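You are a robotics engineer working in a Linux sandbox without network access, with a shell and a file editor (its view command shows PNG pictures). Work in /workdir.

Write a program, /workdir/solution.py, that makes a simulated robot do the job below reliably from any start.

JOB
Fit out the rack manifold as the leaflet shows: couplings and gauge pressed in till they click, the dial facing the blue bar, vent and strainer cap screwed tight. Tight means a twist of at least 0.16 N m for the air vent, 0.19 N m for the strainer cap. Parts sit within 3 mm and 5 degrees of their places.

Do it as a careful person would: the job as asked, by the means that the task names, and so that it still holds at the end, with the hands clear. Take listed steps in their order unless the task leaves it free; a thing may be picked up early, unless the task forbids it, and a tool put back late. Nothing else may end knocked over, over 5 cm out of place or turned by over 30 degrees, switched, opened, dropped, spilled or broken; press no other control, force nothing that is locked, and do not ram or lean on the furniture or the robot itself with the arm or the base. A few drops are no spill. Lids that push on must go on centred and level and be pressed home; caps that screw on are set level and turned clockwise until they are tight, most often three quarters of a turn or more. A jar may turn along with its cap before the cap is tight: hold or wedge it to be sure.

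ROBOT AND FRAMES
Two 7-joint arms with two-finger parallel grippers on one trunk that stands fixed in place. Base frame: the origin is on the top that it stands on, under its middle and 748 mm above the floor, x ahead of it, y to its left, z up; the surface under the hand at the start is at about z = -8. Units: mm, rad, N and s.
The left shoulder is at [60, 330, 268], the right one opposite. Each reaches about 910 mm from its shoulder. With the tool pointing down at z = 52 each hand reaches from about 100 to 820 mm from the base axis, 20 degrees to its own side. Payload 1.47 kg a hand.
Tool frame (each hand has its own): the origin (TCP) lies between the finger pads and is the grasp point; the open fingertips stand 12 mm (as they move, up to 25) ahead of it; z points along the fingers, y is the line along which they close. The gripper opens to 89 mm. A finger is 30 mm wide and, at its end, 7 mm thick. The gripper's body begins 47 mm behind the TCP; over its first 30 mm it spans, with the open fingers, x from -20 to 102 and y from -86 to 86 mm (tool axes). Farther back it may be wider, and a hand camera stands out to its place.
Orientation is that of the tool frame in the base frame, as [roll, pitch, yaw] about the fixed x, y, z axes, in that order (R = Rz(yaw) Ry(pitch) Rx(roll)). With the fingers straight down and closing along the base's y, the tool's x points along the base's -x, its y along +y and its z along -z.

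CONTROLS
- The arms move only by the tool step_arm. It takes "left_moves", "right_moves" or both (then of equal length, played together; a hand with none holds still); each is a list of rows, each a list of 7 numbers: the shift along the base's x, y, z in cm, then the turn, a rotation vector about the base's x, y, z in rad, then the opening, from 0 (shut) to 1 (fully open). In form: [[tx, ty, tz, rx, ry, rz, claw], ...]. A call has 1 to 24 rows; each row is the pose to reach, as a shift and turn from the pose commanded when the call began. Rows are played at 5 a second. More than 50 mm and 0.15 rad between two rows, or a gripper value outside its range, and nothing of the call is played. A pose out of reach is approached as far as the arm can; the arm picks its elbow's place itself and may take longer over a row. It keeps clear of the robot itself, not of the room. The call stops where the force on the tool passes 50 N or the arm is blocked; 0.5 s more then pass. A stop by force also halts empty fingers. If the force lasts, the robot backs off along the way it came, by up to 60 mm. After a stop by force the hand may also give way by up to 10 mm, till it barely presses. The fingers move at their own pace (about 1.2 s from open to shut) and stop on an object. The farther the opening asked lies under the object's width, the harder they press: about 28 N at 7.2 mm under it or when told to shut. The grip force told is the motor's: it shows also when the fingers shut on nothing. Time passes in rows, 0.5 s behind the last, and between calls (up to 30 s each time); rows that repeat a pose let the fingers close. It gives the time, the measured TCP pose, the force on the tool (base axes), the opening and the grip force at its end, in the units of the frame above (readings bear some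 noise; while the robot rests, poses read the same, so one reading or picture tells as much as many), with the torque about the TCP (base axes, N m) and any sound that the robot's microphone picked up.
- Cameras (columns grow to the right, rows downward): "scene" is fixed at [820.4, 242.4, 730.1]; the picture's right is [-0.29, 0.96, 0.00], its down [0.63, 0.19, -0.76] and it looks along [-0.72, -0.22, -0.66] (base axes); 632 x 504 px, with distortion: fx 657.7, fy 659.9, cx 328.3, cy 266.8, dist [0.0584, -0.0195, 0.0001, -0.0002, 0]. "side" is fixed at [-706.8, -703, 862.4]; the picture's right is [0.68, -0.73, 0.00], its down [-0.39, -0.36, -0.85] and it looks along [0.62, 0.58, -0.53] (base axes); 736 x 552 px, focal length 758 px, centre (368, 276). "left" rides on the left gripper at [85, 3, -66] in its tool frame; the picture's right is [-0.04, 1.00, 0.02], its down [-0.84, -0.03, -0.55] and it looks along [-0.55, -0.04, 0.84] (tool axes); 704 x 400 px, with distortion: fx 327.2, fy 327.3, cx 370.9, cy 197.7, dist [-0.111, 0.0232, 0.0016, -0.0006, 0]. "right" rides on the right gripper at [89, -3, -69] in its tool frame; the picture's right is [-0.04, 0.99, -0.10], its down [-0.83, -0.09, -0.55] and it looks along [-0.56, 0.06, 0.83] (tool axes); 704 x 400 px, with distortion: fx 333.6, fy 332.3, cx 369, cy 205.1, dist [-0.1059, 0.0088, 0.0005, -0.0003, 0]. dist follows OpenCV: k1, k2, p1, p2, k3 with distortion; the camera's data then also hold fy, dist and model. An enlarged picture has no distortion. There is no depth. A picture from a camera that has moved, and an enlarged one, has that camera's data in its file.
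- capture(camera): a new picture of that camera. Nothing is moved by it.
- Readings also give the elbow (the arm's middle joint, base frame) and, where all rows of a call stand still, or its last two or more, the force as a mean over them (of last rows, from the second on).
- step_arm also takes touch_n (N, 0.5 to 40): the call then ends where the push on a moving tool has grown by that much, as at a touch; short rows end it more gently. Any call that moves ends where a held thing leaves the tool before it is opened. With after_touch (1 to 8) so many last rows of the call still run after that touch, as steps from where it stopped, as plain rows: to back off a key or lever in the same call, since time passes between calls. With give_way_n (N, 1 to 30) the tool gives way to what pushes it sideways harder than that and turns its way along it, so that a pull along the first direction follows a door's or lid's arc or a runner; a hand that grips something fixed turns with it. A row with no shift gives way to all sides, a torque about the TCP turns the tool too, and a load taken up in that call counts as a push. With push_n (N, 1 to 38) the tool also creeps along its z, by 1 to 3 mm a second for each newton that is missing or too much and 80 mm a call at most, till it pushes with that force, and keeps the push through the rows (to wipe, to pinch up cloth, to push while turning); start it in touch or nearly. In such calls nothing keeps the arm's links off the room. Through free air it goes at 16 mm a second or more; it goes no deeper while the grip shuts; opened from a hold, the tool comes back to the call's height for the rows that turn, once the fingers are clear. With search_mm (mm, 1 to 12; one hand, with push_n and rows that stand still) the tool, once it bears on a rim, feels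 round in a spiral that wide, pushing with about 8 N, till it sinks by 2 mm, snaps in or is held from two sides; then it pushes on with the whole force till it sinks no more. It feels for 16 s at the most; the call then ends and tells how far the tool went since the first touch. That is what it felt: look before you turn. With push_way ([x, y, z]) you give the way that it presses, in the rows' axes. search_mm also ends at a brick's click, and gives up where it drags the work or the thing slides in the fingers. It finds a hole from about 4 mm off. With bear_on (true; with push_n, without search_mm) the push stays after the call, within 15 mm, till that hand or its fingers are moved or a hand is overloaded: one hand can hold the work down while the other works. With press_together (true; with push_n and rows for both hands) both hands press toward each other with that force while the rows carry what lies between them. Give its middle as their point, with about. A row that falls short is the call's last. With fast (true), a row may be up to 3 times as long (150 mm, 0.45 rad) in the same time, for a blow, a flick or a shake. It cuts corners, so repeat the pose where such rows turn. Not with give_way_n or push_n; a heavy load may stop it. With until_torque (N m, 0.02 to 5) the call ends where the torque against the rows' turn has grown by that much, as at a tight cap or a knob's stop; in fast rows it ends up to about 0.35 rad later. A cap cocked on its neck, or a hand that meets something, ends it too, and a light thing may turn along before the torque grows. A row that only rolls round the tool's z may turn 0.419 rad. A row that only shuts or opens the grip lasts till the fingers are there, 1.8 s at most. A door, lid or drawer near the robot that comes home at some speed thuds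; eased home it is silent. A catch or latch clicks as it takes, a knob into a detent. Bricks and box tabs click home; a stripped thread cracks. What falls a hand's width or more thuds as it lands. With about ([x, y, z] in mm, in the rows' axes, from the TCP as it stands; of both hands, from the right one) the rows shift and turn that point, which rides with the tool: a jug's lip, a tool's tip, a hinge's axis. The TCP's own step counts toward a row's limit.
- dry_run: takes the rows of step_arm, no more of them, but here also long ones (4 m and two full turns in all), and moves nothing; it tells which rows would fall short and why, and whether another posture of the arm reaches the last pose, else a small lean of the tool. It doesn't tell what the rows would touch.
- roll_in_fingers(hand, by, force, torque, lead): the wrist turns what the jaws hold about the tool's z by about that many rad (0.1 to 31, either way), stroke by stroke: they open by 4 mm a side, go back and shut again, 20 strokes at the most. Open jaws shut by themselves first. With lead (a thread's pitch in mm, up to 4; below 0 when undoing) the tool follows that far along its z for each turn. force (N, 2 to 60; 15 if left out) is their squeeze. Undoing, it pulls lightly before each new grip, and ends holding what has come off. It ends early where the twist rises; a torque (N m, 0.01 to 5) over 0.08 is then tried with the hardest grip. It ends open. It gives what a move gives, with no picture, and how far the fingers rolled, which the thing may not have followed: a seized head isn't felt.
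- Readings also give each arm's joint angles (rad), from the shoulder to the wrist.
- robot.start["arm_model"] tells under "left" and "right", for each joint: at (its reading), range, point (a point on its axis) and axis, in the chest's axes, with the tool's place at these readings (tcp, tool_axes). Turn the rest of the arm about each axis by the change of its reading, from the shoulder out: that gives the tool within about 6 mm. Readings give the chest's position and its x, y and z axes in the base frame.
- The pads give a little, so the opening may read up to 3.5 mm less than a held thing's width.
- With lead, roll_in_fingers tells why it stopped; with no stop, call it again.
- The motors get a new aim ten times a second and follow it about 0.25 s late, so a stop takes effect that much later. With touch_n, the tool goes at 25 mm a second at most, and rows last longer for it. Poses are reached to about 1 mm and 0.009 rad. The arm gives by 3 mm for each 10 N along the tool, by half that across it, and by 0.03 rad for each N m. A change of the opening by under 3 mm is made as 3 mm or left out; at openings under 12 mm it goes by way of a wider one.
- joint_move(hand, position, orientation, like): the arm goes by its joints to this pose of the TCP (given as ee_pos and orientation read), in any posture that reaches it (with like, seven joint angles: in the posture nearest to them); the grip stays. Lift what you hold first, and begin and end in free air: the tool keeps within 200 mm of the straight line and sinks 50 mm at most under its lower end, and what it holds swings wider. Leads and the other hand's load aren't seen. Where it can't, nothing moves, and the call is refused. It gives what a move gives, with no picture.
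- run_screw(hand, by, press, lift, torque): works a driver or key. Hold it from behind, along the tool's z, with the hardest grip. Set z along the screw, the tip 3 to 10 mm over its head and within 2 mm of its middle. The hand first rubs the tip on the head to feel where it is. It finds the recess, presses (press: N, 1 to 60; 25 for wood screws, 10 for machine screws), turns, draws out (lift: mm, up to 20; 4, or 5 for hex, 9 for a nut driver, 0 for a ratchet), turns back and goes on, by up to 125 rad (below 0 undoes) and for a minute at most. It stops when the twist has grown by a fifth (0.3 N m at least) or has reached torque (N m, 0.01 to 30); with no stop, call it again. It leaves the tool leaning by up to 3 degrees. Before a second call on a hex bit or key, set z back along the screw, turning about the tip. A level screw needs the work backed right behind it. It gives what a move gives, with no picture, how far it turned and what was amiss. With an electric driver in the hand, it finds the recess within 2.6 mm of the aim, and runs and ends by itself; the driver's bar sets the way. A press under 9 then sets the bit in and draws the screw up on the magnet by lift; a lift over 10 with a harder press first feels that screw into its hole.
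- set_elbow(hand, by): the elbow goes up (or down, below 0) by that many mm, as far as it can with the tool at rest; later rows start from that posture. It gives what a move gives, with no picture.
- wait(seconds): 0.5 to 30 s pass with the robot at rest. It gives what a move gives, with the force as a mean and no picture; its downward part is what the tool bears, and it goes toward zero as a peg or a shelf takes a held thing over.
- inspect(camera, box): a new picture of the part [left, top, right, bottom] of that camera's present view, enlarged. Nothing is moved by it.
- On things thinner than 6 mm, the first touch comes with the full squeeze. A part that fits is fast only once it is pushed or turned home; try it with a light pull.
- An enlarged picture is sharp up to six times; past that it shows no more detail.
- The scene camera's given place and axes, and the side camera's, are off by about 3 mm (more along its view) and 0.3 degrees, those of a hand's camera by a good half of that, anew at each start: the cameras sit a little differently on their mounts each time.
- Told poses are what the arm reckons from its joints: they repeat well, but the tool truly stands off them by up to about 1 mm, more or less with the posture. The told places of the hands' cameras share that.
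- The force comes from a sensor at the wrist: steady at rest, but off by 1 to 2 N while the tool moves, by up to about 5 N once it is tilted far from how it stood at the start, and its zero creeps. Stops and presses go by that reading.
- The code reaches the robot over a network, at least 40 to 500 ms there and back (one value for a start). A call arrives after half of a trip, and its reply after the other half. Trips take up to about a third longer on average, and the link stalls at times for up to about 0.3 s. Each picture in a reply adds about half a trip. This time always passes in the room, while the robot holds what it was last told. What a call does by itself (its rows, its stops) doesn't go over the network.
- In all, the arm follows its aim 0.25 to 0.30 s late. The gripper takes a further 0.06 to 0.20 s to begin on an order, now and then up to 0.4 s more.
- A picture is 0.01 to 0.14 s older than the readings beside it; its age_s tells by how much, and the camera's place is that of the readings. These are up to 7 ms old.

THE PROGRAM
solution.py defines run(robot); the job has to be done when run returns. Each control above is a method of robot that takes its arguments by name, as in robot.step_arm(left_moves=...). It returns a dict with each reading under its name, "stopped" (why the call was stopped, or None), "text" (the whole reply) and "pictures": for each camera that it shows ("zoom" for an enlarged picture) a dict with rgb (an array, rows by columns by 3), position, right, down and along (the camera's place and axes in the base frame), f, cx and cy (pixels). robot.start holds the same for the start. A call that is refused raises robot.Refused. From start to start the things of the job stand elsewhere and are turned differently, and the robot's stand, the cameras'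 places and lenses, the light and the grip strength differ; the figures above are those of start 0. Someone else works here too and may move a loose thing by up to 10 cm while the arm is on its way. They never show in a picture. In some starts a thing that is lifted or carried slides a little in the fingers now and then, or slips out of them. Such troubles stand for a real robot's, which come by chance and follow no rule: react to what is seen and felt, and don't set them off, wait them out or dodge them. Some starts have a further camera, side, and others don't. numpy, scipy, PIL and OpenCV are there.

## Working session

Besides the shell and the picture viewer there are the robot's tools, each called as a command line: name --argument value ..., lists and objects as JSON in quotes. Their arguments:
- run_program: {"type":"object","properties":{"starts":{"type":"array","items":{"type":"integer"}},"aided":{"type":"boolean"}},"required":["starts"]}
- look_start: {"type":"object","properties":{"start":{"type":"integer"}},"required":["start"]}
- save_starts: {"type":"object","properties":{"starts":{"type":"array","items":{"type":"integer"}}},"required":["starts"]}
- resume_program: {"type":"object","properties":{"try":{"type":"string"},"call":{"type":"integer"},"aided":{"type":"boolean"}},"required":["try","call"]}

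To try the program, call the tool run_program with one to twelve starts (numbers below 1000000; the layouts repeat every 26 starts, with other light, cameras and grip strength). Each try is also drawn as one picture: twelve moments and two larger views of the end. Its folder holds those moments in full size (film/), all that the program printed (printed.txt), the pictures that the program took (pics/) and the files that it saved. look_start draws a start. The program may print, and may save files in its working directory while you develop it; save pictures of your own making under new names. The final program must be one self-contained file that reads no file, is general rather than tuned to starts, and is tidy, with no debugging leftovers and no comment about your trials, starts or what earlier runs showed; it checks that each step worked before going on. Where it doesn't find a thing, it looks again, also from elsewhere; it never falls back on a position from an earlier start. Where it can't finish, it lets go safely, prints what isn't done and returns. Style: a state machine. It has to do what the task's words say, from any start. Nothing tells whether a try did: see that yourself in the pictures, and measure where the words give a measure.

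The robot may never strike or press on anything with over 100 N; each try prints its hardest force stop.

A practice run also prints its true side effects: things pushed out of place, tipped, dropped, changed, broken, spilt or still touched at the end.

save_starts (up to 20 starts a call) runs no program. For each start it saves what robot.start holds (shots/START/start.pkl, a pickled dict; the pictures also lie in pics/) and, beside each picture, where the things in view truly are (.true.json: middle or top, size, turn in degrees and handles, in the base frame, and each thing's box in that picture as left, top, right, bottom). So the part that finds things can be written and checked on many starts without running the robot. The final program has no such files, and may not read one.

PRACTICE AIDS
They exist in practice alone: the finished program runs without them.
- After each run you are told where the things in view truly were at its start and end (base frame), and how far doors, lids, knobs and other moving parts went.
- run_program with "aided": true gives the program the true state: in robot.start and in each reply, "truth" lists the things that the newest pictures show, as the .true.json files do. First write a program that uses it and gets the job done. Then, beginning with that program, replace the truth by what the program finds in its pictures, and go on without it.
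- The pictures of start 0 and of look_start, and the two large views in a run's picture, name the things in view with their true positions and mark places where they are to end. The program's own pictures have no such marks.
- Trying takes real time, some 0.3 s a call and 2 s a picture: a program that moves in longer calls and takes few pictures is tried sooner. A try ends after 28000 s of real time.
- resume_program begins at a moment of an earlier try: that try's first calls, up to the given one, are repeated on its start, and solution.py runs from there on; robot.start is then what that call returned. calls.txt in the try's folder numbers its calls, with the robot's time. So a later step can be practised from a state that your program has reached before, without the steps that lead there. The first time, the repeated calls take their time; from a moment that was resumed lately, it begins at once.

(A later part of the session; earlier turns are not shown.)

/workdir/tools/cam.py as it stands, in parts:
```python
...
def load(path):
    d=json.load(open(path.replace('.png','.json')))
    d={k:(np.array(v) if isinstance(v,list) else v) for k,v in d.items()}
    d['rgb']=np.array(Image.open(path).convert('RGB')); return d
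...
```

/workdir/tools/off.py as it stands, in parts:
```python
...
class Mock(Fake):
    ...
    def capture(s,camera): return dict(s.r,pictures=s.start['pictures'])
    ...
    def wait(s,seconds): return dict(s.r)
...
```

```bash
cd /workdir && cat src/85_hands.py; cat src/05_dbg.py
```

```text
# ----------------------------------------------------------------------------
# Taking, setting and fastening
# ----------------------------------------------------------------------------
SQUEEZE = 12.0  # how far under a part's width the jaws are told to shut
LIGHT_PUSH = 6.0  # N
HARDEST_PRESS = 42.0  # N
THREAD_PITCH = 1.2
LEAST_THREAD = 0.4  # the share of its thread that a part has to run down before it gets tight
LARGEST_SLIP = 4.5


def is_tight(kind, torques):
    """Whether a screwed part has borne much more than its twist once, or clearly more twice."""
    shares = np.array(torques) / kind.twist
    return (shares > 1.4).any() or (shares > 1.2).sum() > 1


@dataclass
class Load:
    hand: str
    part: Part
    grip: Grip
    opening: float  # as it read when the part was taken


class Handler:
    """The movements near the parts. Each starts above its place, and `withdraw` leads back there."""

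    def __init__(self, rig, room, scout):
        self.rig, self.room, self.scout = rig, room, scout
        self.load = None
        self.approach = None

    def go(self, approach):
        rig, hand = self.rig, approach.hand
        self.approach = approach
        if self.load:
            balls = self.load.part.placed(inverse(self.load.grip.hold)).balls() + [0, 0, 0, 6]
            self.scout.go(hand, approach.posture, approach.above, balls)
            return
        planner = Planner(rig, hand, self.room.solids(), approach.opening)
        if abs(rig.jaws[hand] - approach.opening) > 0.5 and planner.gap(rig.joints(hand)[None])[0] > 3:
            rig.set_jaws(hand, approach.opening)
        self.scout.go(hand, approach.posture, approach.above)
        if abs(rig.opening(hand) - approach.opening) > 2:
            rig.set_jaws(hand, approach.opening)

    def withdraw(self, gently=False):
        """Lifts the hand straight up to where its approach began. Tells whether nothing held it back."""
        approach, self.approach = self.approach, None
        offset = (approach.above - self.rig.aim[approach.hand])[:3, 3]
        if norm(offset - offset[2] * approach.way_up) < 25 and offset[2] > 2:
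            goal = shifted(self.rig.aim[approach.hand], offset[2] * approach.way_up)
            if not gently:
                self.rig.move(approach.hand, goal, step=15)
            elif self.rig.glide(approach.hand, goal, step=2, touch_n=2 * LIGHT_PUSH):
                self.approach = approach
        return not self.approach

    def come_near(self, hand, goal, height, way_up=UP):
        """Comes down through what should be free air to `height` above a pose."""
        for stage, step in ((height + 12, 5), (height, 3)):
            for _ in range(3):
                before = self.rig.height(hand)
                if not self.rig.lower(hand, goal, stage * way_up, step):
                    break
                if before - self.rig.height(hand) < 2.5:
                    raise Misplaced(f"the {hand} hand met something on its way down")
                step = 1.5

    def feel_for(self, hand, goal, beyond):
        """Goes gently down to `beyond` under a pose. Gives the height above it of the first touch; or None."""
        zero = self.rig.force(hand)
        if not self.rig.lower(hand, goal, -beyond * UP, 1.0):
            return None
        return self.rig.height(hand) - goal[2, 3] + 0.1 * (self.rig.force(hand) - zero)[2]

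    def touch_bench(self, approach):
        """Feels for the bench with the shut fingertips. Gives how much higher it is than was thought; or None."""
        self.come_near(approach.hand, approach.pose, 6)
        error = self.feel_for(approach.hand, shifted(approach.pose, -BENCH_GAP * UP), 9.0)
        DBG.log("LEVEL error", approach.hand, approach.pose[:3, 3], error)  #DBG
        self.withdraw()
        return error

    def shut_on(self, hand, width):
        self.rig.set_jaws(hand, width - SQUEEZE)
        if not width - 5 < self.rig.opening(hand) < width + 3:
            raise Misplaced(f"the {hand} jaws read {self.rig.opening(hand):.0f} mm instead of {width:.0f} mm")

    def note_load(self, hand, part, grip):
        self.load = Load(hand, part, grip, self.rig.opening(hand))
        self.room.forget(part)
        self.room.carried.append(part)

    def held_part(self):
        """The held part, placed where the hand has it now."""
        self.load.part.pose = self.rig.pose(self.load.hand) @ inverse(self.load.grip.hold)
        return self.load.part

    def forget_load(self):
        self.room.forget(self.held_part())
        self.load = None

    def holds(self):
        """Whether the jaws still bear on something."""
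        return self.rig.opening(self.load.hand) > self.rig.jaws[self.load.hand] + 2.5

    def check_jaws(self):
        if not self.holds():
            raise Setback(f"the {self.load.part.kind.name} has slipped out")

    def check_load(self):
        """Makes sure, by the jaws and by the hand's camera, that the load sits as it should."""
        hand, part = self.load.hand, self.held_part()
        if abs(self.rig.opening(hand) - self.load.opening) > 3:
            raise Setback(f"the {part.kind.name} has slipped")
        view = self.rig.look(hand)
        slip = slip_seen(view, self.room.cover(view), part, self.rig.pose(hand))
        DBG.held(self, "slip %.1f" % slip)  #DBG
        if abs(slip) > LARGEST_SLIP:
            raise Setback(f"the {part.kind.name} sits {abs(slip):.0f} mm off in the fingers")

    def take(self, part, approach, exactly):
        """Shuts the jaws on a loose part. To take a lying one exactly, the fingertips first feel for the bench."""
        rig, hand, grip = self.rig, approach.hand, approach.grip
        goal = part.pose @ grip.hold
        rig.move(hand, shifted(goal, approach.lift))
        if exactly and part.rest == "lying":
            spare = part.centre[2] - self.room.bench + replace(grip, width=rig.opening(hand)).lowest(EX)
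            self.come_near(hand, goal, 4 - spare)
            error = self.feel_for(hand, shifted(goal, -spare * UP), 6.0)
            DBG.log("BENCH error", error)  #DBG
            rig.lower(hand, goal, (error or 0) * UP, 2)
        else:
            self.come_near(hand, goal, 0, approach.way_up)
        self.shut_on(hand, grip.width)
        DBG.log("TAKE miss", carry(inverse(goal), rig.pose(hand)[:3, 3]), "width", rig.opening(hand), grip.width)  #DBG
        self.note_load(hand, part, grip)

    def let_go(self):
        hand, opening = self.load.hand, self.rig.opening(self.load.hand)
        self.forget_load()
        self.rig.set_jaws(hand, opening + 3)
        self.rig.set_jaws(hand, max(opening + 7, self.approach.opening))

    def put_down(self, approach):
        hand = approach.hand
        for height, step in ((25, 5), (4, 2), (-4, 1)):
            self.rig.lower(hand, approach.pose, height * UP, step)
        self.let_go()

    def set_down_here(self):
        """Lowers the load till it touches whatever is under it, and lets go."""
        rig, hand = self.rig, self.load.hand
        self.forget_load()
        with suppress(Setback):
            rig.glide(hand, shifted(rig.aim[hand], (self.room.bench - rig.height(hand)) * UP), 4, touch_n=TOUCH)
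        rig.set_jaws(hand, rig.opening(hand) + 10)
        rig.rise(hand, LIFT)

    def sink(self, hand, goal, zero, push):
        """Lets the held part sink as far as a push takes it. Gives how far the hand stays above `goal`."""
        rig = self.rig
        for _ in range(8):
            self.check_jaws()
            rig.bear(hand, push, zero, self.held_part().at(0))
            short, borne = rig.height(hand) - goal[2, 3], (rig.force(hand) - zero)[2]
            DBG.log("SINK", short, rig.force(hand) - zero, (rig.pose(hand) - goal)[:2, 3])  #DBG
            if short < -4 or borne > push - 1.5:
                break
            if short > 8 and borne < TOUCH:
                rig.glide(hand, shifted(rig.aim[hand], -short * UP), 1.5, touch_n=TOUCH)
        self.check_jaws()
        return short

    def push_home(self, hand, zero, contact, pushes):
        """Bears down ever harder, till a click is heard."""
        for push in pushes:
            if not self.rig.clicked:
                self.rig.bear(hand, push, zero, contact)
                DBG.log("PUSH", push, self.rig.height(hand), self.rig.force(hand) - zero, self.rig.clicked)  #DBG
        self.rig.bear(hand, 15, zero, contact)
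        self.rig.bear(hand, TOUCH, zero, contact)

    def stays_in(self, hand, zero, contact):
        """Tries what the jaws hold with a light pull."""
        start = self.rig.aim[hand]
        self.rig.bear(hand, -LIGHT_PUSH, zero, contact)
        pull = (zero - self.rig.force(hand))[2]
        DBG.log("PULL", pull)  #DBG
        self.rig.glide(hand, start, step=2.5, rest=2)
        return pull > 0.4 * LIGHT_PUSH

    def set_in(self, approach, depth):
        """Leads the held part `depth` mm into the port under it. Tells whether it could also be clicked home."""
        rig, hand, goal, part = self.rig, approach.hand, approach.pose, self.load.part
        kind = part.kind
        self.come_near(hand, goal, depth + 8)
        self.check_load()
        zero, rig.clicked = rig.force(hand), False
        short = self.feel_for(hand, goal, 3.0)
        DBG.log("SET", kind.name, "depth", depth, "short", short, (rig.pose(hand) - goal)[:3, 3])  #DBG
        for reach in (4, 7) if kind.twist else (0, 4, 7):
            felt = reach and "sank" in rig.search(hand, reach, 8)
            for push in kind.entry_pushes:
                short = self.sink(hand, goal, zero, push)
                if short < 1:
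                    break
            DBG.log("ENTERED", reach, felt, short)  #DBG
            if short < (7 if felt else 1.2 if kind.twist else max(0.4 * depth, 3)):
                break
        else:
            raise Setback(f"the {kind.name} does not go into its port")
        foot = self.held_part().at(0)
        if kind in (RED, BLUE) and self.load.grip.lowest(UP) > (kind.entry + kind.travel) * part.scale + 5:
            self.push_home(hand, zero, foot, (14, 18, 22, 25, 26))
        rig.bear(hand, 1.0, zero, foot)
        return rig.clicked and kind in (RED, BLUE)

    def touch_top(self, part, approach):
        """Sets the shut fingertips on a part in its port. Gives the force that reads as none."""
        self.come_near(approach.hand, approach.pose, part.kind.entry + 2)
        zero = self.rig.force(approach.hand)
        high = self.feel_for(approach.hand, approach.pose, part.kind.travel * part.scale + 6)
        DBG.log("PRESS", part.kind.name, "high", high)  #DBG
        if high is None or high > 0.75 * part.kind.entry:
            raise Misplaced(f"the {part.kind.name} does not stand in its port")
        return zero

    def seat(self, part, approach):
        """Pushes a part lightly down its port. Gives how far its top is then above home."""
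        zero = self.touch_top(part, approach)
        for _ in range(8):
            self.rig.bear(approach.hand, LIGHT_PUSH, zero, part.at(part.kind.length))
            if (self.rig.force(approach.hand) - zero)[2] > LIGHT_PUSH - 1.5:
                break
        DBG.log("SEATED", self.rig.height(approach.hand) - approach.pose[2, 3])  #DBG
        return self.rig.height(approach.hand) - approach.pose[2, 3]

    def press(self, part, approach):
        """Presses a part down with the shut fingers till it clicks. Gives how far its top is then above home."""
        zero = self.touch_top(part, approach)
        pushes = *np.arange(10, HARDEST_PRESS, 4), *[HARDEST_PRESS] * 3
        self.push_home(approach.hand, zero, part.at(part.kind.length), pushes)
        high = self.rig.height(approach.hand) - approach.pose[2, 3] + part.kind.travel * part.scale
        DBG.log("PRESSED", high)  #DBG
        return high

    def grasp_in_port(self, part, approach):
        """Shuts the jaws on a part in its port, centred on it. Gives the force that reads as none."""
        rig, hand = self.rig, approach.hand
        self.come_near(hand, approach.pose, 0)
        zero = rig.force(hand)
        self.shut_on(hand, approach.grip.width)
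        rig.bear(hand, 2.0, zero, part.centre)
        return zero

    def roll(self, hand, angle, pace=0.3, sink=0.0, **options):
        """Turns the hand clockwise about its own axis. Gives how far it got, and whether it was stopped."""
        rig = self.rig
        start, before = rig.aim[hand], rig.pose(hand)
        shares = np.linspace(0, 1, int(abs(angle) / pace) + 2)[1:]
        poses = [start @ pose_of(turn(share * angle * UP), share * sink * UP) for share in shares]
        stopped = rig.follow(hand, poses + poses[-1:] * 2, **options)
        return angle / 2 + wrap(heading((inverse(before) @ rig.pose(hand))[:3, 0]) - angle / 2), stopped

    def tighten(self, hand, twist, slack, room_to_turn):
        """Turns on in small steps till the torque is well over `twist`. Gives how far it turned and the torque."""
        angle = torque = 0.0
        for _ in range(12):
            step = np.clip(1.6 * twist - torque, 0.03, 0.08)
            if torque > 1.5 * twist or angle + step > room_to_turn:
                break
            self.roll(hand, step, 0.02)
            angle, torque = angle + step, self.rig.torque(hand)[2] - slack
            DBG.log("TIGHTEN", angle, torque)  #DBG
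        return angle, torque

    def regrip(self, approach, angle):
        """Opens the jaws, turns the hand and shuts them. Gives the turn made and the torque that reads as none."""
        self.rig.set_jaws(approach.hand, approach.opening)
        gone, slack = self.roll(approach.hand, angle, 0.4)[0], self.rig.torque(approach.hand)[2]
        self.shut_on(approach.hand, approach.grip.width)
        return gone, slack

    def screw(self, part, approach, ahead, back):
        """Screws a part in, by strokes that keep within the given angles, till it takes its twist.

        One that gets tight too soon sits cocked, and is undone again.
        """
        rig, hand, kind = self.rig, approach.hand, part.kind
        lead = THREAD_PITCH / (2 * np.pi)
        slack = rig.torque(hand)[2]
        zero = self.grasp_in_port(part, approach)
        angle, total, torques = 0.0, 0.0, []
        while not is_tight(kind, torques):
            if total * lead > 2 * kind.travel:
                raise Misplaced(f"the {kind.name} turns without getting tight")
            if ahead - angle < min(0.8, (ahead + back) / 2):
                gone, slack = self.regrip(approach, -back - angle)
                angle += gone
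            if norm(rig.force(hand) - zero) > LIGHT_PUSH:
                rig.bear(hand, 2.0, zero, part.centre)
            stroke = ahead - angle
            gone, stopped = self.roll(hand, stroke, 0.2, stroke * lead, until_torque=0.6 * kind.twist)
            DBG.log("STROKE", gone, total + gone, rig.force(hand) - zero, rig.torque(hand)[2] - slack)  #DBG
            more, torque = self.tighten(hand, kind.twist, slack, stroke - gone) if stopped else (0, 0)
            angle, total = angle + gone + more, total + max(gone + more, 0.3)
            torques.append(torque)
        DBG.log("SCREWED", total, torque)  #DBG
        if total * lead < LEAST_THREAD * kind.travel:
            while total > -np.pi:
                angle += self.regrip(approach, ahead - angle)[0]
                gone = self.roll(hand, -back - angle, 0.2, (-back - angle) * lead)[0]
                angle, total = angle + gone, total + min(gone, -0.3)
            raise Misplaced(f"the {kind.name} got tight too soon")
        rig.set_jaws(hand, approach.opening)
import pickle as _pickle, time as _time
np.set_printoptions(suppress=True, linewidth=200, precision=2)
class DBG:
    views = []; notes = []; t0 = _time.time(); rig = None; n = 0; f = None; truth = {}; off = False
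    @classmethod
    def log(c, *a):
        if c.off: return print(*a) if c.off in ('print','all') else None
        if c.f is None: c.f = open('log.txt', 'w')
        print('[%d %.0fs cpu%.0f real%.0f]' % (c.n, c.rig.readings['time'] if c.rig else 0, _time.process_time(), _time.time() - c.t0), *[round(float(x), 2) if isinstance(x, (float, np.floating)) else x for x in a], file=c.f, flush=True)
    @classmethod
    def call(c, rig, control, args, r):
        c.rig = rig; c.n += 1
        if 'truth' in r: c.truth = r['truth']
        if control in ('capture', 'inspect'): return
        h = args.get('hand') or ('left' if 'left_moves' in args else 'right')
        ex = {k: v for k, v in r.items() if not k.startswith(('stopped', 'text', 'time', 'truth', 'pictures', 'chest', 'arm_model', 'left_', 'right_')) and 'joints allow' not in k and 'stops so' not in k}
        op = {k: v for k, v in args.items() if k not in ('hand', 'left_moves', 'right_moves', 'position', 'orientation', 'like')}
        if control == 'dry_run': return c.log('  . dry', ex)
        c.log('  .', control[:5], h[0], op or '', r[h + '_ee_pos'], 'F', r[h + '_force'], 'T', r[h + '_ft_torque'], 'w', r[h + '_width'], r[h + '_gripper_force'], 'q', np.round(r[h + '_joint angles'], 2), (r['stopped'] or '')[:130], ex or '')
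    @classmethod
    def view(c, v):
        v.n = c.n; c.views.append(dict(png=cv2.imencode(".png", v.rgb)[1], focal=v.focal, middle=v.middle, distortion=v.distortion, n=c.n, camera=v.camera, pose=v.pose.copy(), told=v.told, balls=v.robot_balls.astype(np.float32), truth=c.truth))
    @classmethod
    def note(c, tag, **k): c.notes.append(dict(tag=tag, n=c.n, **k))
    @classmethod
    def dump(c): _pickle.dump(dict(views=c.views, notes=c.notes), open('dbg.pkl', 'wb'))


    NAME = {'red coupling': 'red port coupling', 'blue coupling': 'blue port coupling', 'air vent': 'air vent', 'strainer': 'mesh strainer', 'strainer cap': 'strainer cap', 'gauge': 'push-in gauge'}
    @classmethod
    def true_miss(c, part, tag='TRUE', axes=None):
        ts = [t for t in (c.truth or []) if t['name'] == c.NAME[part.kind.name]]
        if not ts: return c.log(tag, part.kind.name, part.centre)
        t = min(ts, key=lambda t: np.linalg.norm(t['centre'] - part.centre)); d = t['centre'] - part.centre
        c.log(tag, part.kind.name, 'true-model', d.round(1), '' if axes is None else (d @ axes).round(1), 'tilt', t['tilt'], 'yaw', t['yaw'], 'model yaw %.0f' % np.degrees(np.arctan2(part.pose[1, 0], part.pose[0, 0])), 'foot/top', (np.array(t['foot_top_z']) - [part.at(0)[2], part.at(part.kind.length)[2]]).round(1))
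    @classmethod
    def held(c, H, tag):
        p = H.held_part(); T = H.rig.pose(H.load.hand)
        c.note('held', what=tag, pose=p.pose.copy(), tool=T, kind=p.kind.name, ports={k: q.pose.copy() for k, q in H.room.in_ports.items()})
        c.true_miss(p, 'HELD ' + tag, T[:3, :3])
    @classmethod
    def peek(c, rig, hand, part):
        if c.truth: rig.look(hand); c.true_miss(part)
    @classmethod
    def checkpoint(c, job):
        K = list(dict.fromkeys(STEPS.values())); r = job.room
        c.note('check', time=job.rig.readings['time'], numbers=r.manifold.numbers, bare=np.packbits(r.bare), leaflet=[b.__dict__ for b in r.leaflet], loose=[(K.index(p.kind), p.pose) for p in r.loose], ports={k: p.pose for k, p in r.in_ports.items()}, done=set(job.done), corr=dict(job.rig.corrections), tones=dict(job.rig.bench_tones), aim=dict(job.rig.aim), jaws=dict(job.rig.jaws))
    resume = None; skip = ()
    @classmethod
    def main(c, job):
        if c.resume:
            d = c.resume; K = list(dict.fromkeys(STEPS.values())); r = job.room; r.set_manifold(Manifold(*d['numbers'])); r.bare = np.unpackbits(d['bare'])[:r.bare.size].reshape(r.bare.shape) > 0
            for b in d['leaflet']: B = Box.__new__(Box); B.__dict__.update(b); r.leaflet.append(B)
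            r.loose = [Part(K[k], r.manifold.scale, p) for k, p in d['loose']]; r.in_ports = {k: Part(STEPS[k], r.manifold.scale, p) for k, p in d['ports'].items()}; r.map_unknown()
            job.done = d['done']; job.rig.corrections.update(d['corr']); job.rig.bench_tones.update(d['tones']); job.rig.aim = d['aim']; job.rig.jaws = d['jaws']; job.survey = job.choose
        job.done |= set(c.skip)
        try: job.run()
        finally: c.dump()
```

```bash
cd /workdir && R=runs/053_start30002 && python3 - <<'E'
import cv2, numpy as np, json
R='runs/053_start30002/pics/'
names=['532_left','541_left','543_left','550_right']
ims=[cv2.imread(R+n+'.png') for n in names]
for n in names: 
    j=json.load(open(R+n+'.json')); print(n, j.get('position'), j.get('along'))
cv2.imwrite('/workdir/v_30002.png', np.vstack([np.hstack(ims[:2]), np.hstack(ims[2:])]))
E
```

```text
532_left [545.1, -320.9, 187.7] [-0.099, 0.1409, -0.9851]
541_left [522.9, -279.3, 322.6] [0.0, -0.0006, -1.0]
543_left [523.3, -278.8, 514.1] [-0.0009, -0.0011, -1.0]
550_right [613.5, -392.0, 232.8] [-0.3181, 0.3986, -0.8602]
```

View /workdir/v_30002.png

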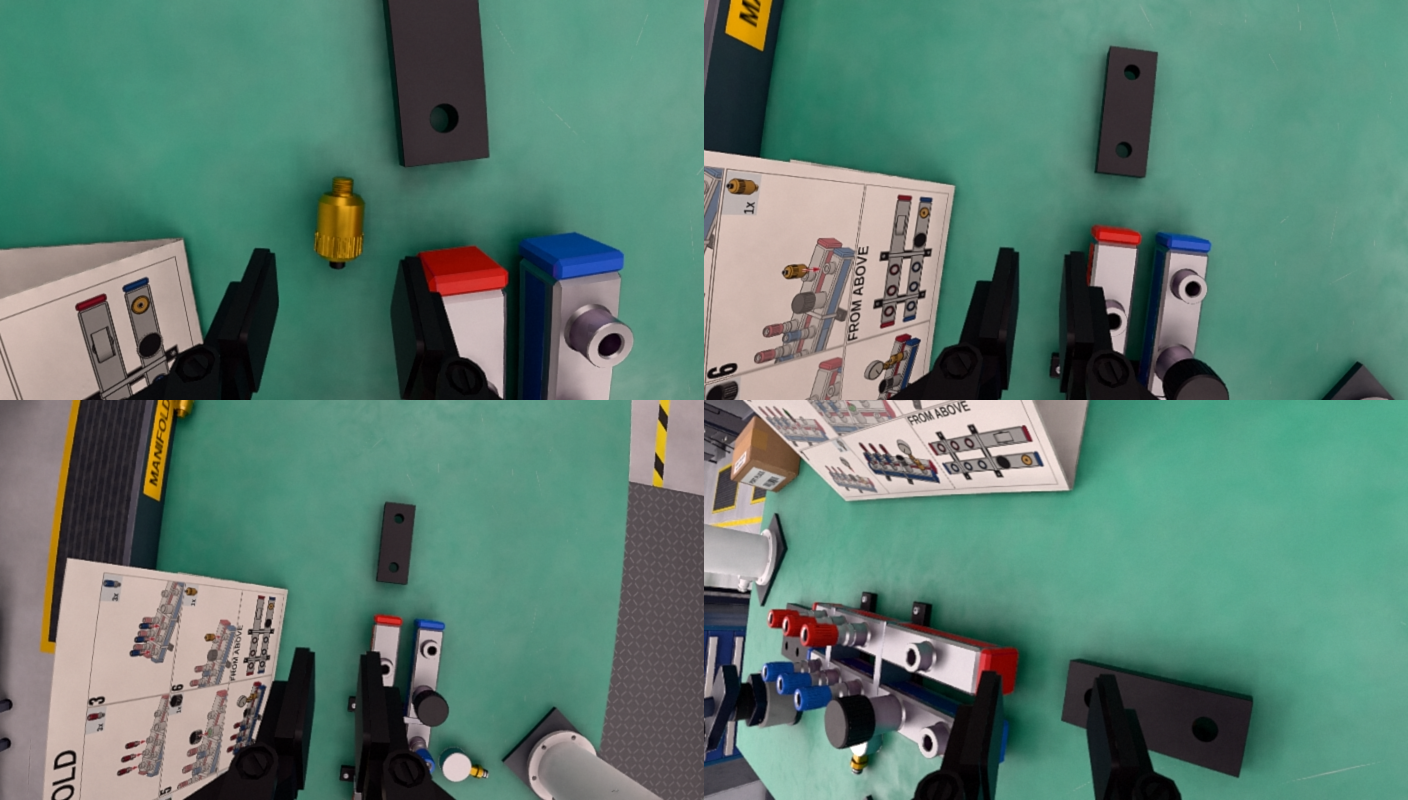

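```bash
cd /workdir && cmp solution.py bak/solution_final_a.py && cat > solution.py <<'E'
def run(robot):
    print(robot.start["text"][:1500])
    for _ in range(4):
        robot.capture(camera="scene")
        robot.wait(seconds=0.5)
E
```

```text
(no output)
```

resume_program --try "053_start30002" --call 491

```text
start 30002: the program ran to its end; ended at 955 s after 8 calls; force stops 0; side effects: none; picture: runs/054_start30002/film.png
truly, at the start (base frame, mm): mesh strainer middle [368.0, -75.0, 18.0], turned 142.0 degrees; blue port coupling middle [218.0, -28.0, 5.0], turned 8.0 degrees; blue port coupling middle [159.0, -106.0, 5.0], turned -59.0 degrees; blue port coupling middle [26.0, 124.0, 5.0], turned -86.0 degrees; red port coupling middle [322.0, -331.0, 5.0], turned 82.0 degrees; red port coupling middle [180.0, 168.0, 5.0], turned 131.0 degrees; red port coupling middle [78.0, -108.0, 5.0], turned 12.0 degrees; strainer cap middle [280.0, 60.0, 6.0], turned -101.0 degrees; air vent middle [523.0, -279.0, 7.0], turned -62.0 degrees; push-in gauge middle [186.0, -213.0, 4.0], turned 115.0 degrees; manifold leaflet middle [557.0, 7.0, 123.0], turned -54.0 degrees
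truly, at the end (base frame, mm): mesh strainer middle [337.0, -249.0, 69.0], turned 135.0 degrees; blue port coupling middle [291.0, -192.0, 75.0], turned -20.0 degrees; blue port coupling middle [258.0, -150.0, 75.0], turned -30.0 degrees; blue port coupling middle [225.0, -107.0, 75.0], turned -163.0 degrees; red port coupling middle [309.0, -109.0, 75.0], turned -29.0 degrees; red port coupling middle [275.0, -67.0, 75.0], turned -7.0 degrees; red port coupling middle [342.0, -152.0, 75.0], turned -74.0 degrees; strainer cap middle [338.0, -250.0, 88.0], turned 102.0 degrees; air vent middle [952.0, -314.0, 7.0], turned 35.0 degrees; push-in gauge middle [186.0, -213.0, 4.0], turned 115.0 degrees; manifold leaflet middle [557.0, 7.0, 123.0], turned -54.0 degrees
time: 950.1
left_ee_pos: [516.9, -266.2, 93.1]
left_orientation: [3.138, -0.345, -1.092]
left_force: [0.0, -0.7, 0.6]
left_ft_torque: [0.11, -0.01, 0.01]
left_width: 16.4
left_gripper_force: 0.1
left_joint angles: [0.904, 0.906, -0.002, 1.197, 0.105, 0.702, -0.258]
left_elbow: [222.8, 122.9, 408.1]
right_ee_pos: [-276.9, -450.2, 536.2]
right_orientation: [3.141, -0.092, -2.798]
right_force: [0.3, 0.2, 0.1]
right_ft_torque: [-0.04, 0.03, 0.01]
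right_width: 33.2
right_gripper_force: 0.1
right_joint angles: [-2.679, -0.253, -0.087, 1.403, -0.026, 1.897, 0.024]
right_elbow: [77.9, -315.9, 565.1]
left joints allow a turn about the tool's z of: [3.142, -3.665]
chest position: [0.0, 0.0, 267.8]
chest axes: [[1.0, 0.0, 0.0], [0.0, 1.0, 0.0], [0.0, 0.0, 1.0]]
stopped in row 5 (left hand): the held thing left the tool; the commanded pose is now the measured one
```

```bash
cd /workdir && cp bak/solution_final_a.py solution.py && cmp solution.py runs/053_start30002/solution.py && wc -l solution.py
```

```text
2874 solution.py
```

run_program --starts '[30012,30013,30014,30015,30016,30017,30018,30019,30020,30021,30022,30023]'

```text
start 30012: the program ran to its end; ended at 1398 s after 596 calls; force stops 1, the hardest at 50 N; side effects: none; picture: runs/055_start30012/film.png
truly, at the start (base frame, mm): mesh strainer middle [393.0, -387.0, 17.0], turned 147.0 degrees; blue port coupling middle [228.0, -23.0, 3.0], turned -154.0 degrees; blue port coupling middle [186.0, 119.0, 3.0], turned -138.0 degrees; blue port coupling middle [128.0, -240.0, 3.0], turned -104.0 degrees; red port coupling middle [306.0, -24.0, 3.0], turned 91.0 degrees; red port coupling middle [463.0, 3.0, 3.0], turned 161.0 degrees; red port coupling middle [371.0, -33.0, 3.0], turned 57.0 degrees; strainer cap middle [389.0, -309.0, 4.0], turned 50.0 degrees; air vent middle [274.0, -602.0, 5.0], turned 129.0 degrees; push-in gauge middle [419.0, -550.0, 3.0], turned -89.0 degrees; manifold leaflet middle [557.0, -286.0, 120.0], turned -97.0 degrees
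truly, at the end (base frame, mm): mesh strainer middle [266.0, -260.0, 68.0], turned 81.0 degrees; blue port coupling middle [264.0, -187.0, 74.0], turned 167.0 degrees; blue port coupling middle [263.0, -132.0, 74.0], turned -178.0 degrees; blue port coupling middle [262.0, -78.0, 74.0], turned -158.0 degrees; red port coupling middle [329.0, -185.0, 74.0], turned -45.0 degrees; red port coupling middle [326.0, -77.0, 74.0], turned 25.0 degrees; red port coupling middle [328.0, -131.0, 74.0], turned -164.0 degrees; strainer cap middle [266.0, -260.0, 87.0], turned -142.0 degrees; air vent middle [267.0, -334.0, 76.0], turned 62.0 degrees; push-in gauge middle [332.0, -298.0, 86.0], turned -89.0 degrees

start 30013: the program ran to its end; ended at 1223 s after 553 calls; force stops 1, the hardest at 50 N; side effects: none; picture: runs/055_start30013/film.png
truly, at the start (base frame, mm): mesh strainer middle [163.0, -198.0, 22.0], turned -145.0 degrees; blue port coupling middle [102.0, -131.0, 9.0], turned -117.0 degrees; blue port coupling middle [410.0, 142.0, 9.0], turned 157.0 degrees; blue port coupling middle [391.0, -223.0, 9.0], turned 154.0 degrees; red port coupling middle [390.0, -2.0, 9.0], turned -146.0 degrees; red port coupling middle [219.0, -650.0, 9.0], turned 100.0 degrees; red port coupling middle [364.0, -382.0, 9.0], turned -28.0 degrees; strainer cap middle [324.0, -31.0, 10.0], turned 16.0 degrees; air vent middle [133.0, -570.0, 11.0], turned -155.0 degrees; push-in gauge middle [315.0, -667.0, 8.0], turned 63.0 degrees
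truly, at the end (base frame, mm): blue port coupling middle [238.0, -204.0, 76.0], turned 162.0 degrees; blue port coupling middle [235.0, -153.0, 76.0], turned 71.0 degrees; blue port coupling middle [241.0, -256.0, 76.0], turned -10.0 degrees; red port coupling middle [297.0, -149.0, 76.0], turned 26.0 degrees; red port coupling middle [300.0, -201.0, 76.0], turned -15.0 degrees; red port coupling middle [303.0, -253.0, 76.0], turned -67.0 degrees; strainer cap middle [245.0, -327.0, 89.0], turned -19.0 degrees; air vent middle [249.0, -398.0, 78.0], turned 168.0 degrees; push-in gauge middle [309.0, -361.0, 88.0], turned -87.0 degrees

start 30014: the program ran to its end; ended at 1145 s after 563 calls; force stops 0; side effects: none; picture: runs/055_start30014/film.png
truly, at the start (base frame, mm): mesh strainer middle [351.0, -606.0, 18.0], turned -55.0 degrees; blue port coupling middle [436.0, -111.0, 5.0], turned 139.0 degrees; blue port coupling middle [434.0, 218.0, 5.0], turned -38.0 degrees; blue port coupling middle [164.0, 185.0, 5.0], turned 82.0 degrees; red port coupling middle [219.0, -166.0, 5.0], turned -113.0 degrees; red port coupling middle [259.0, 249.0, 5.0], turned -107.0 degrees; red port coupling middle [130.0, 71.0, 5.0], turned 179.0 degrees; strainer cap middle [444.0, -179.0, 6.0], turned -79.0 degrees; air vent middle [277.0, -602.0, 7.0], turned -35.0 degrees; push-in gauge middle [444.0, -439.0, 4.0], turned -171.0 degrees; manifold leaflet middle [610.0, -110.0, 133.0], turned -87.0 degrees; thread tape roll middle [632.0, 210.0, 1.0], turned -94.0 degrees
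truly, at the end (base frame, mm): mesh strainer middle [295.0, -212.0, 68.0], turned 18.0 degrees; blue port coupling middle [290.0, -139.0, 74.0], turned 179.0 degrees; blue port coupling middle [285.0, -86.0, 74.0], turned 99.0 degrees; blue port coupling middle [280.0, -33.0, 74.0], turned -160.0 degrees; red port coupling middle [353.0, -133.0, 74.0], turned -152.0 degrees; red port coupling middle [348.0, -81.0, 75.0], turned 175.0 degrees; red port coupling middle [344.0, -27.0, 74.0], turned -131.0 degrees; strainer cap middle [295.0, -211.0, 87.0], turned -10.0 degrees; air vent middle [302.0, -284.0, 76.0], turned -16.0 degrees; push-in gauge middle [363.0, -245.0, 86.0], turned -85.0 degrees

start 30015: the program ran to its end; ended at 1237 s after 605 calls; force stops 1, the hardest at 50 N; side effects: none; picture: runs/055_start30015/film.png
truly, at the start (base frame, mm): mesh strainer middle [198.0, -432.0, 24.0], turned 139.0 degrees; blue port coupling middle [290.0, -80.0, 27.0], turned 110.0 degrees; blue port coupling middle [44.0, 88.0, 11.0], turned 30.0 degrees; blue port coupling middle [404.0, -36.0, 11.0], turned -135.0 degrees; red port coupling middle [142.0, 91.0, 11.0], turned -85.0 degrees; red port coupling middle [122.0, -220.0, 11.0], turned -6.0 degrees; red port coupling middle [447.0, 92.0, 11.0], turned -146.0 degrees; strainer cap middle [83.0, -547.0, 12.0], turned 15.0 degrees; air vent middle [419.0, -349.0, 13.0], turned 34.0 degrees; push-in gauge middle [338.0, -423.0, 39.0], turned 5.0 degrees; thread tape roll middle [592.0, 151.0, 7.0], turned -84.0 degrees; manifold leaflet middle [572.0, -234.0, 127.0], turned -85.0 degrees; parts carton middle [582.0, 281.0, 44.0], turned -60.0 degrees
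truly, at the end (base frame, mm): blue port coupling middle [261.0, -159.0, 78.0], turned 111.0 degrees; blue port coupling middle [263.0, -211.0, 78.0], turned 18.0 degrees; blue port coupling middle [260.0, -108.0, 79.0], turned 92.0 degrees; red port coupling middle [324.0, -158.0, 79.0], turned -42.0 degrees; red port coupling middle [325.0, -209.0, 79.0], turned -28.0 degrees; red port coupling middle [322.0, -105.0, 78.0], turned 66.0 degrees; strainer cap middle [265.0, -282.0, 91.0], turned -83.0 degrees; air vent middle [267.0, -352.0, 80.0], turned 60.0 degrees; push-in gauge middle [329.0, -318.0, 90.0], turned -88.0 degrees

start 30016: the program ran to its end; ended at 1364 s after 608 calls; force stops 0; side effects: none; picture: runs/055_start30016/film.png
truly, at the start (base frame, mm): mesh strainer middle [452.0, -82.0, 17.0], turned 33.0 degrees; blue port coupling middle [92.0, 31.0, 4.0], turned -110.0 degrees; blue port coupling middle [186.0, -189.0, 4.0], turned -49.0 degrees; blue port coupling middle [194.0, -80.0, 4.0], turned 80.0 degrees; red port coupling middle [129.0, -115.0, 4.0], turned -92.0 degrees; red port coupling middle [253.0, 15.0, 4.0], turned 35.0 degrees; red port coupling middle [191.0, 278.0, 4.0], turned -123.0 degrees; strainer cap middle [509.0, -307.0, 5.0], turned -121.0 degrees; air vent middle [349.0, -496.0, 6.0], turned -158.0 degrees; push-in gauge middle [182.0, -279.0, 4.0], turned 30.0 degrees; manifold leaflet middle [637.0, -101.0, 129.0], turned -85.0 degrees
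truly, at the end (base frame, mm): mesh strainer middle [308.0, -220.0, 66.0], turned 23.0 degrees; blue port coupling middle [300.0, -151.0, 71.0], turned -61.0 degrees; blue port coupling middle [294.0, -100.0, 71.0], turned 180.0 degrees; blue port coupling middle [288.0, -49.0, 71.0], turned -146.0 degrees; red port coupling middle [349.0, -42.0, 71.0], turned 117.0 degrees; red port coupling middle [361.0, -144.0, 71.0], turned -54.0 degrees; red port coupling middle [355.0, -93.0, 71.0], turned -127.0 degrees; strainer cap middle [308.0, -220.0, 83.0], turned -6.0 degrees; air vent middle [316.0, -290.0, 73.0], turned -150.0 degrees; push-in gauge middle [374.0, -250.0, 83.0], turned -83.0 degrees

start 30017: the program ran to its end; ended at 1460 s after 663 calls; force stops 0; side effects: none; picture: runs/055_start30017/film.png
truly, at the start (base frame, mm): mesh strainer middle [244.0, 314.0, 20.0], turned -82.0 degrees; blue port coupling middle [205.0, 286.0, 7.0], turned 142.0 degrees; blue port coupling middle [585.0, 240.0, 7.0], turned 81.0 degrees; blue port coupling middle [360.0, 411.0, 7.0], turned 171.0 degrees; red port coupling middle [308.0, 349.0, 7.0], turned 103.0 degrees; red port coupling middle [525.0, 466.0, 7.0], turned 31.0 degrees; red port coupling middle [484.0, 621.0, 7.0], turned 160.0 degrees; strainer cap middle [112.0, -148.0, 8.0], turned 137.0 degrees; air vent middle [17.0, 120.0, 9.0], turned -130.0 degrees; push-in gauge middle [178.0, 213.0, 6.0], turned 17.0 degrees; manifold leaflet middle [559.0, 20.0, 126.0], turned -140.0 degrees
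truly, at the end (base frame, mm): mesh strainer middle [304.0, 181.0, 69.0], turned -90.0 degrees; blue port coupling middle [356.0, 229.0, 74.0], turned 106.0 degrees; blue port coupling middle [395.0, 263.0, 75.0], turned -169.0 degrees; blue port coupling middle [434.0, 298.0, 75.0], turned 79.0 degrees; red port coupling middle [437.0, 217.0, 74.0], turned 179.0 degrees; red port coupling middle [398.0, 182.0, 74.0], turned -117.0 degrees; red port coupling middle [475.0, 251.0, 75.0], turned 64.0 degrees; strainer cap middle [303.0, 182.0, 87.0], turned -64.0 degrees; air vent middle [250.0, 135.0, 77.0], turned -69.0 degrees; push-in gauge middle [317.0, 110.0, 87.0], turned -138.0 degrees

start 30018: the program ran to its end; ended at 1249 s after 542 calls; force stops 0; side effects: none; picture: runs/055_start30018/film.png
truly, at the start (base frame, mm): mesh strainer middle [126.0, -523.0, 20.0], turned -22.0 degrees; blue port coupling middle [319.0, 237.0, 6.0], turned 52.0 degrees; blue port coupling middle [184.0, -156.0, 6.0], turned 26.0 degrees; blue port coupling middle [209.0, 89.0, 6.0], turned 177.0 degrees; red port coupling middle [400.0, -36.0, 6.0], turned -159.0 degrees; red port coupling middle [498.0, 108.0, 6.0], turned -170.0 degrees; red port coupling middle [395.0, -222.0, 6.0], turned 177.0 degrees; strainer cap middle [463.0, -524.0, 7.0], turned 44.0 degrees; air vent middle [397.0, -401.0, 9.0], turned -27.0 degrees; push-in gauge middle [186.0, -259.0, 6.0], turned -37.0 degrees; manifold leaflet middle [565.0, -203.0, 129.0], turned -96.0 degrees; thread tape roll middle [720.0, 82.0, 3.0], turned -46.0 degrees
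truly, at the end (base frame, mm): mesh strainer middle [265.0, -267.0, 70.0], turned 41.0 degrees; blue port coupling middle [272.0, -195.0, 76.0], turned -6.0 degrees; blue port coupling middle [282.0, -89.0, 76.0], turned -167.0 degrees; blue port coupling middle [278.0, -141.0, 76.0], turned -164.0 degrees; red port coupling middle [341.0, -148.0, 76.0], turned 156.0 degrees; red port coupling middle [346.0, -95.0, 76.0], turned 40.0 degrees; red port coupling middle [336.0, -201.0, 76.0], turned 171.0 degrees; strainer cap middle [265.0, -267.0, 89.0], turned -24.0 degrees; air vent middle [258.0, -339.0, 78.0], turned 53.0 degrees; push-in gauge middle [326.0, -312.0, 88.0], turned -96.0 degrees

start 30019: the program ran to its end; ended at 1229 s after 591 calls; force stops 0; side effects: none; picture: runs/055_start30019/film.png
truly, at the start (base frame, mm): mesh strainer middle [169.0, -222.0, 23.0], turned -40.0 degrees; blue port coupling middle [538.0, -4.0, 10.0], turned 25.0 degrees; blue port coupling middle [397.0, -79.0, 27.0], turned -122.0 degrees; blue port coupling middle [426.0, 61.0, 10.0], turned -44.0 degrees; red port coupling middle [182.0, 91.0, 10.0], turned 46.0 degrees; red port coupling middle [195.0, 244.0, 10.0], turned 37.0 degrees; red port coupling middle [460.0, -43.0, 10.0], turned 45.0 degrees; strainer cap middle [208.0, -297.0, 11.0], turned 39.0 degrees; air vent middle [429.0, -283.0, 12.0], turned 84.0 degrees; push-in gauge middle [443.0, -163.0, 9.0], turned -124.0 degrees; manifold leaflet middle [616.0, -285.0, 123.0], turned -89.0 degrees; thread tape roll middle [692.0, 199.0, 6.0], turned -79.0 degrees; parts carton middle [636.0, 317.0, 40.0], turned -51.0 degrees
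truly, at the end (base frame, mm): mesh strainer middle [291.0, -260.0, 74.0], turned -18.0 degrees; blue port coupling middle [295.0, -78.0, 80.0], turned -162.0 degrees; blue port coupling middle [292.0, -186.0, 80.0], turned -146.0 degrees; blue port coupling middle [293.0, -132.0, 80.0], turned 88.0 degrees; red port coupling middle [358.0, -133.0, 80.0], turned -146.0 degrees; red port coupling middle [357.0, -187.0, 80.0], turned -1.0 degrees; red port coupling middle [359.0, -79.0, 80.0], turned 21.0 degrees; strainer cap middle [291.0, -259.0, 93.0], turned -139.0 degrees; air vent middle [290.0, -333.0, 82.0], turned -46.0 degrees; push-in gauge middle [356.0, -300.0, 92.0], turned -91.0 degrees

start 30020: the program ran to its end; ended at 1059 s after 507 calls; force stops 0; side effects: none; picture: runs/055_start30020/film.png
truly, at the start (base frame, mm): mesh strainer middle [355.0, -315.0, 24.0], turned 60.0 degrees; blue port coupling middle [351.0, 114.0, 10.0], turned 167.0 degrees; blue port coupling middle [166.0, -253.0, 10.0], turned -29.0 degrees; blue port coupling middle [343.0, -35.0, 10.0], turned -146.0 degrees; red port coupling middle [257.0, 78.0, 10.0], turned -149.0 degrees; red port coupling middle [435.0, -79.0, 10.0], turned -58.0 degrees; red port coupling middle [229.0, -180.0, 10.0], turned 145.0 degrees; strainer cap middle [705.0, -353.0, 11.0], turned -141.0 degrees; air vent middle [751.0, -428.0, 12.0], turned -55.0 degrees; push-in gauge middle [572.0, -604.0, 10.0], turned 108.0 degrees; manifold leaflet middle [612.0, -20.0, 129.0], turned -50.0 degrees; thread tape roll middle [421.0, 322.0, 6.0], turned -90.0 degrees
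truly, at the end (base frame, mm): mesh strainer middle [431.0, -277.0, 76.0], turned 83.0 degrees; blue port coupling middle [339.0, -186.0, 81.0], turned -114.0 degrees; blue port coupling middle [378.0, -224.0, 81.0], turned 33.0 degrees; blue port coupling middle [300.0, -147.0, 81.0], turned 176.0 degrees; red port coupling middle [346.0, -101.0, 81.0], turned 45.0 degrees; red port coupling middle [385.0, -139.0, 81.0], turned 47.0 degrees; red port coupling middle [424.0, -178.0, 81.0], turned -158.0 degrees; strainer cap middle [430.0, -277.0, 95.0], turned 31.0 degrees; air vent middle [483.0, -330.0, 83.0], turned -116.0 degrees; push-in gauge middle [505.0, -258.0, 94.0], turned -45.0 degrees

start 30021: the program ran to its end; ended at 1442 s after 694 calls; force stops 0; side effects: none; picture: runs/055_start30021/film.png
truly, at the start (base frame, mm): mesh strainer middle [155.0, -577.0, 16.0], turned -96.0 degrees; blue port coupling middle [360.0, -281.0, 2.0], turned -111.0 degrees; blue port coupling middle [425.0, 136.0, 2.0], turned 152.0 degrees; blue port coupling middle [220.0, -128.0, 2.0], turned -156.0 degrees; red port coupling middle [377.0, -190.0, 2.0], turned -53.0 degrees; red port coupling middle [192.0, -1.0, 2.0], turned 46.0 degrees; red port coupling middle [431.0, -61.0, 2.0], turned 158.0 degrees; strainer cap middle [167.0, -354.0, 3.0], turned -16.0 degrees; air vent middle [72.0, -469.0, 4.0], turned -114.0 degrees; push-in gauge middle [388.0, -446.0, 1.0], turned -23.0 degrees; thread tape roll middle [618.0, 24.0, -1.0], turned -102.0 degrees; parts carton middle [607.0, 182.0, 34.0], turned -107.0 degrees; manifold leaflet middle [590.0, -336.0, 120.0], turned -97.0 degrees
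truly, at the end (base frame, mm): mesh strainer middle [259.0, -374.0, 67.0], turned -68.0 degrees; blue port coupling middle [257.0, -245.0, 73.0], turned 2.0 degrees; blue port coupling middle [256.0, -190.0, 73.0], turned 160.0 degrees; blue port coupling middle [257.0, -300.0, 73.0], turned -15.0 degrees; red port coupling middle [323.0, -299.0, 73.0], turned -60.0 degrees; red port coupling middle [321.0, -190.0, 73.0], turned 47.0 degrees; red port coupling middle [322.0, -244.0, 73.0], turned 39.0 degrees; strainer cap middle [258.0, -374.0, 86.0], turned -44.0 degrees; air vent middle [259.0, -449.0, 75.0], turned -24.0 degrees; push-in gauge middle [324.0, -413.0, 86.0], turned -90.0 degrees

start 30022: the program ran to its end; ended at 1237 s after 581 calls; force stops 1, the hardest at 50 N; side effects: none; picture: runs/055_start30022/film.png
truly, at the start (base frame, mm): mesh strainer middle [381.0, 84.0, 19.0], turned -79.0 degrees; blue port coupling middle [226.0, 99.0, 6.0], turned 107.0 degrees; blue port coupling middle [669.0, 536.0, 6.0], turned 122.0 degrees; blue port coupling middle [558.0, 320.0, 6.0], turned 109.0 degrees; red port coupling middle [557.0, 618.0, 6.0], turned -159.0 degrees; red port coupling middle [510.0, 216.0, 6.0], turned -93.0 degrees; red port coupling middle [282.0, 317.0, 6.0], turned -150.0 degrees; strainer cap middle [686.0, 377.0, 7.0], turned 0.0 degrees; air vent middle [134.0, 60.0, 9.0], turned 106.0 degrees; push-in gauge middle [187.0, 259.0, 6.0], turned -34.0 degrees; manifold leaflet middle [593.0, 83.0, 134.0], turned -130.0 degrees
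truly, at the end (base frame, mm): mesh strainer middle [322.0, 225.0, 68.0], turned -73.0 degrees; blue port coupling middle [367.0, 280.0, 74.0], turned -106.0 degrees; blue port coupling middle [399.0, 320.0, 74.0], turned 51.0 degrees; blue port coupling middle [432.0, 361.0, 74.0], turned 96.0 degrees; red port coupling middle [448.0, 281.0, 74.0], turned -111.0 degrees; red port coupling middle [479.0, 321.0, 74.0], turned 26.0 degrees; red port coupling middle [415.0, 241.0, 74.0], turned -107.0 degrees; strainer cap middle [322.0, 225.0, 86.0], turned -156.0 degrees; air vent middle [278.0, 171.0, 76.0], turned 21.0 degrees; push-in gauge middle [347.0, 157.0, 86.0], turned -129.0 degrees

start 30023: the program ran to its end; ended at 1189 s after 581 calls; force stops 1, the hardest at 50 N; side effects: none; picture: runs/055_start30023/film.png
truly, at the start (base frame, mm): mesh strainer middle [247.0, 339.0, 23.0], turned 57.0 degrees; blue port coupling middle [624.0, 621.0, 10.0], turned 87.0 degrees; blue port coupling middle [612.0, 300.0, 10.0], turned -48.0 degrees; blue port coupling middle [544.0, 209.0, 10.0], turned 24.0 degrees; red port coupling middle [377.0, 518.0, 10.0], turned -103.0 degrees; red port coupling middle [468.0, 404.0, 10.0], turned 152.0 degrees; red port coupling middle [502.0, 483.0, 10.0], turned -176.0 degrees; strainer cap middle [76.0, -63.0, 11.0], turned 37.0 degrees; air vent middle [54.0, 96.0, 12.0], turned 40.0 degrees; push-in gauge middle [339.0, 405.0, 9.0], turned 113.0 degrees; manifold leaflet middle [615.0, 58.0, 127.0], turned -147.0 degrees
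truly, at the end (base frame, mm): mesh strainer middle [320.0, 224.0, 74.0], turned 74.0 degrees; blue port coupling middle [458.0, 340.0, 80.0], turned 88.0 degrees; blue port coupling middle [376.0, 271.0, 80.0], turned -121.0 degrees; blue port coupling middle [417.0, 305.0, 80.0], turned -163.0 degrees; red port coupling middle [499.0, 290.0, 80.0], turned 60.0 degrees; red port coupling middle [417.0, 222.0, 80.0], turned -110.0 degrees; red port coupling middle [458.0, 257.0, 80.0], turned -95.0 degrees; strainer cap middle [320.0, 224.0, 93.0], turned -160.0 degrees; air vent middle [264.0, 177.0, 82.0], turned 59.0 degrees; push-in gauge middle [332.0, 149.0, 92.0], turned -140.0 degrees
```

```bash
cd /workdir && cat runs/055_*/printed.txt | wc -c && python3 - <<'E'
import numpy as np, glob, json, cv2, os
# farthest blue coupling, vent, gauge turn
T={30000:((269,-126),(241,-373),-97),30001:((296,-67),(295,-308),-90),30003:((283,-41),(310,-293),-84),30004:((184,13),(206,-226),-85),
30005:((277,-200),(258,-441),-94),30006:((291,-145),(308,-386),-86),30007:((246,-187),(219,-428),-96),30008:((259,-100),(229,-344),-97),
30009:((305,-188),(308,-436),-90),30010:((638,16),(394,24),178),30011:((182,-48),(335,-233),-51),
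30012:((262,-78),(267,-334),-89),30013:((235,-153),(249,-398),-87),30014:((280,-33),(302,-284),-85),30015:((260,-108),(267,-352),-88),
30016:((288,-49),(316,-290),-83),30017:((434,298),(250,135),-138),30018:((282,-89),(258,-339),-96),30019:((295,-78),(290,-333),-91),
30020:((300,-147),(483,-330),-45),30021:((256,-190),(259,-449),-90),30022:((432,361),(278,171),-129),30023:((458,340),(264,177),-140)}
print({k: round((g-np.degrees(np.arctan2(v[1]-b[1],v[0]-b[0]))+180)%360-180,1) for k,(b,v,g) in T.items()})
tiles=[]
for d in sorted(glob.glob('runs/053_*')+glob.glob('runs/055_*')):
    hits=[]
    for f in sorted(glob.glob(d+'/pics/*.json')):
        if 'true' in f: continue
        j=json.load(open(f))
        if 'along' not in j or not ('left' in f or 'right' in f): continue
        dist=(j['position'][2]+7)/-j['along'][2]
        if 320<dist<340 and int(os.path.basename(f)[:3])>60: hits.append(f[:-5]+'.png')
    print(d, [os.path.basename(h) for h in hits])
    for h in hits[:1] if '30002' in d else hits:
        im=cv2.resize(cv2.imread(h),(352,200),interpolation=cv2.INTER_AREA); cv2.putText(im,d[-5:]+' '+os.path.basename(h)[:-4],(4,16),0,0.55,(0,255,255),2); tiles.append(im)
while len(tiles)%4: tiles.append(np.zeros_like(tiles[0]))
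cv2.imwrite('v_finds.png',np.vstack([np.hstack(tiles[i:i+4]) for i in range(0,len(tiles),4)]))
ends=[]
for d in sorted(glob.glob('runs/055_*')):
    im=cv2.imread(sorted(glob.glob(d+'/film/11_*'))[0]); im=cv2.resize(im,(480,380),interpolation=cv2.INTER_AREA); cv2.putText(im,d[-5:],(4,18),0,0.6,(0,255,255),2); ends.append(im)
cv2.imwrite('v_ends.png',np.vstack([np.hstack(ends[i:i+4]) for i in range(0,12,4)]))
E
```

```text
0
{30000: np.float64(-0.5), 30001: np.float64(0.2), 30003: np.float64(-0.1), 30004: np.float64(-0.3), 30005: np.float64(0.5), 30006: np.float64(-0.0), 30007: np.float64(0.4), 30008: np.float64(0.0), 30009: np.float64(-0.7), 30010: np.float64(-0.1), 30011: np.float64(-0.6), 30012: np.float64(-0.1), 30013: np.float64(-0.3), 30014: np.float64(-0.0), 30015: np.float64(0.4), 30016: np.float64(0.4), 30017: np.float64(0.5), 30018: np.float64(-0.5), 30019: np.float64(0.1), 30020: np.float64(0.0), 30021: np.float64(-0.7), 30022: np.float64(0.0), 30023: np.float64(-0.0)}
runs/053_start30000 ['235_left.png']
runs/053_start30001 ['145_right.png', '431_right.png']
runs/053_start30002 ['156_right.png', '213_right.png', '541_left.png', '607_right.png', '684_right.png', '761_right.png']
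runs/053_start30003 ['188_left.png', '217_left.png', '288_left.png']
runs/053_start30004 ['417_left.png', '637_left.png']
runs/053_start30005 ['377_right.png']
runs/053_start30006 ['151_left.png', '536_right.png']
runs/053_start30007 ['215_left.png']
runs/053_start30008 []
runs/053_start30009 ['185_right.png', '544_right.png']
runs/053_start30010 ['460_right.png']
runs/053_start30011 ['148_right.png', '180_left.png']
runs/055_start30012 ['384_left.png', '601_right.png']
runs/055_start30013 ['130_right.png', '497_right.png']
runs/055_start30014 ['132_left.png', '235_left.png', '365_left.png']
runs/055_start30015 ['322_left.png', '607_right.png']
runs/055_start30016 ['161_right.png', '604_left.png']
runs/055_start30017 ['151_left.png', '277_left.png']
runs/055_start30018 []
runs/055_start30019 ['129_left.png', '154_left.png', '209_right.png', '373_left.png', '590_right.png']
runs/055_start30020 ['090_left.png', '450_right.png']
runs/055_start30021 ['138_right.png', '172_left.png']
runs/055_start30022 []
runs/055_start30023 ['565_left.png']
```

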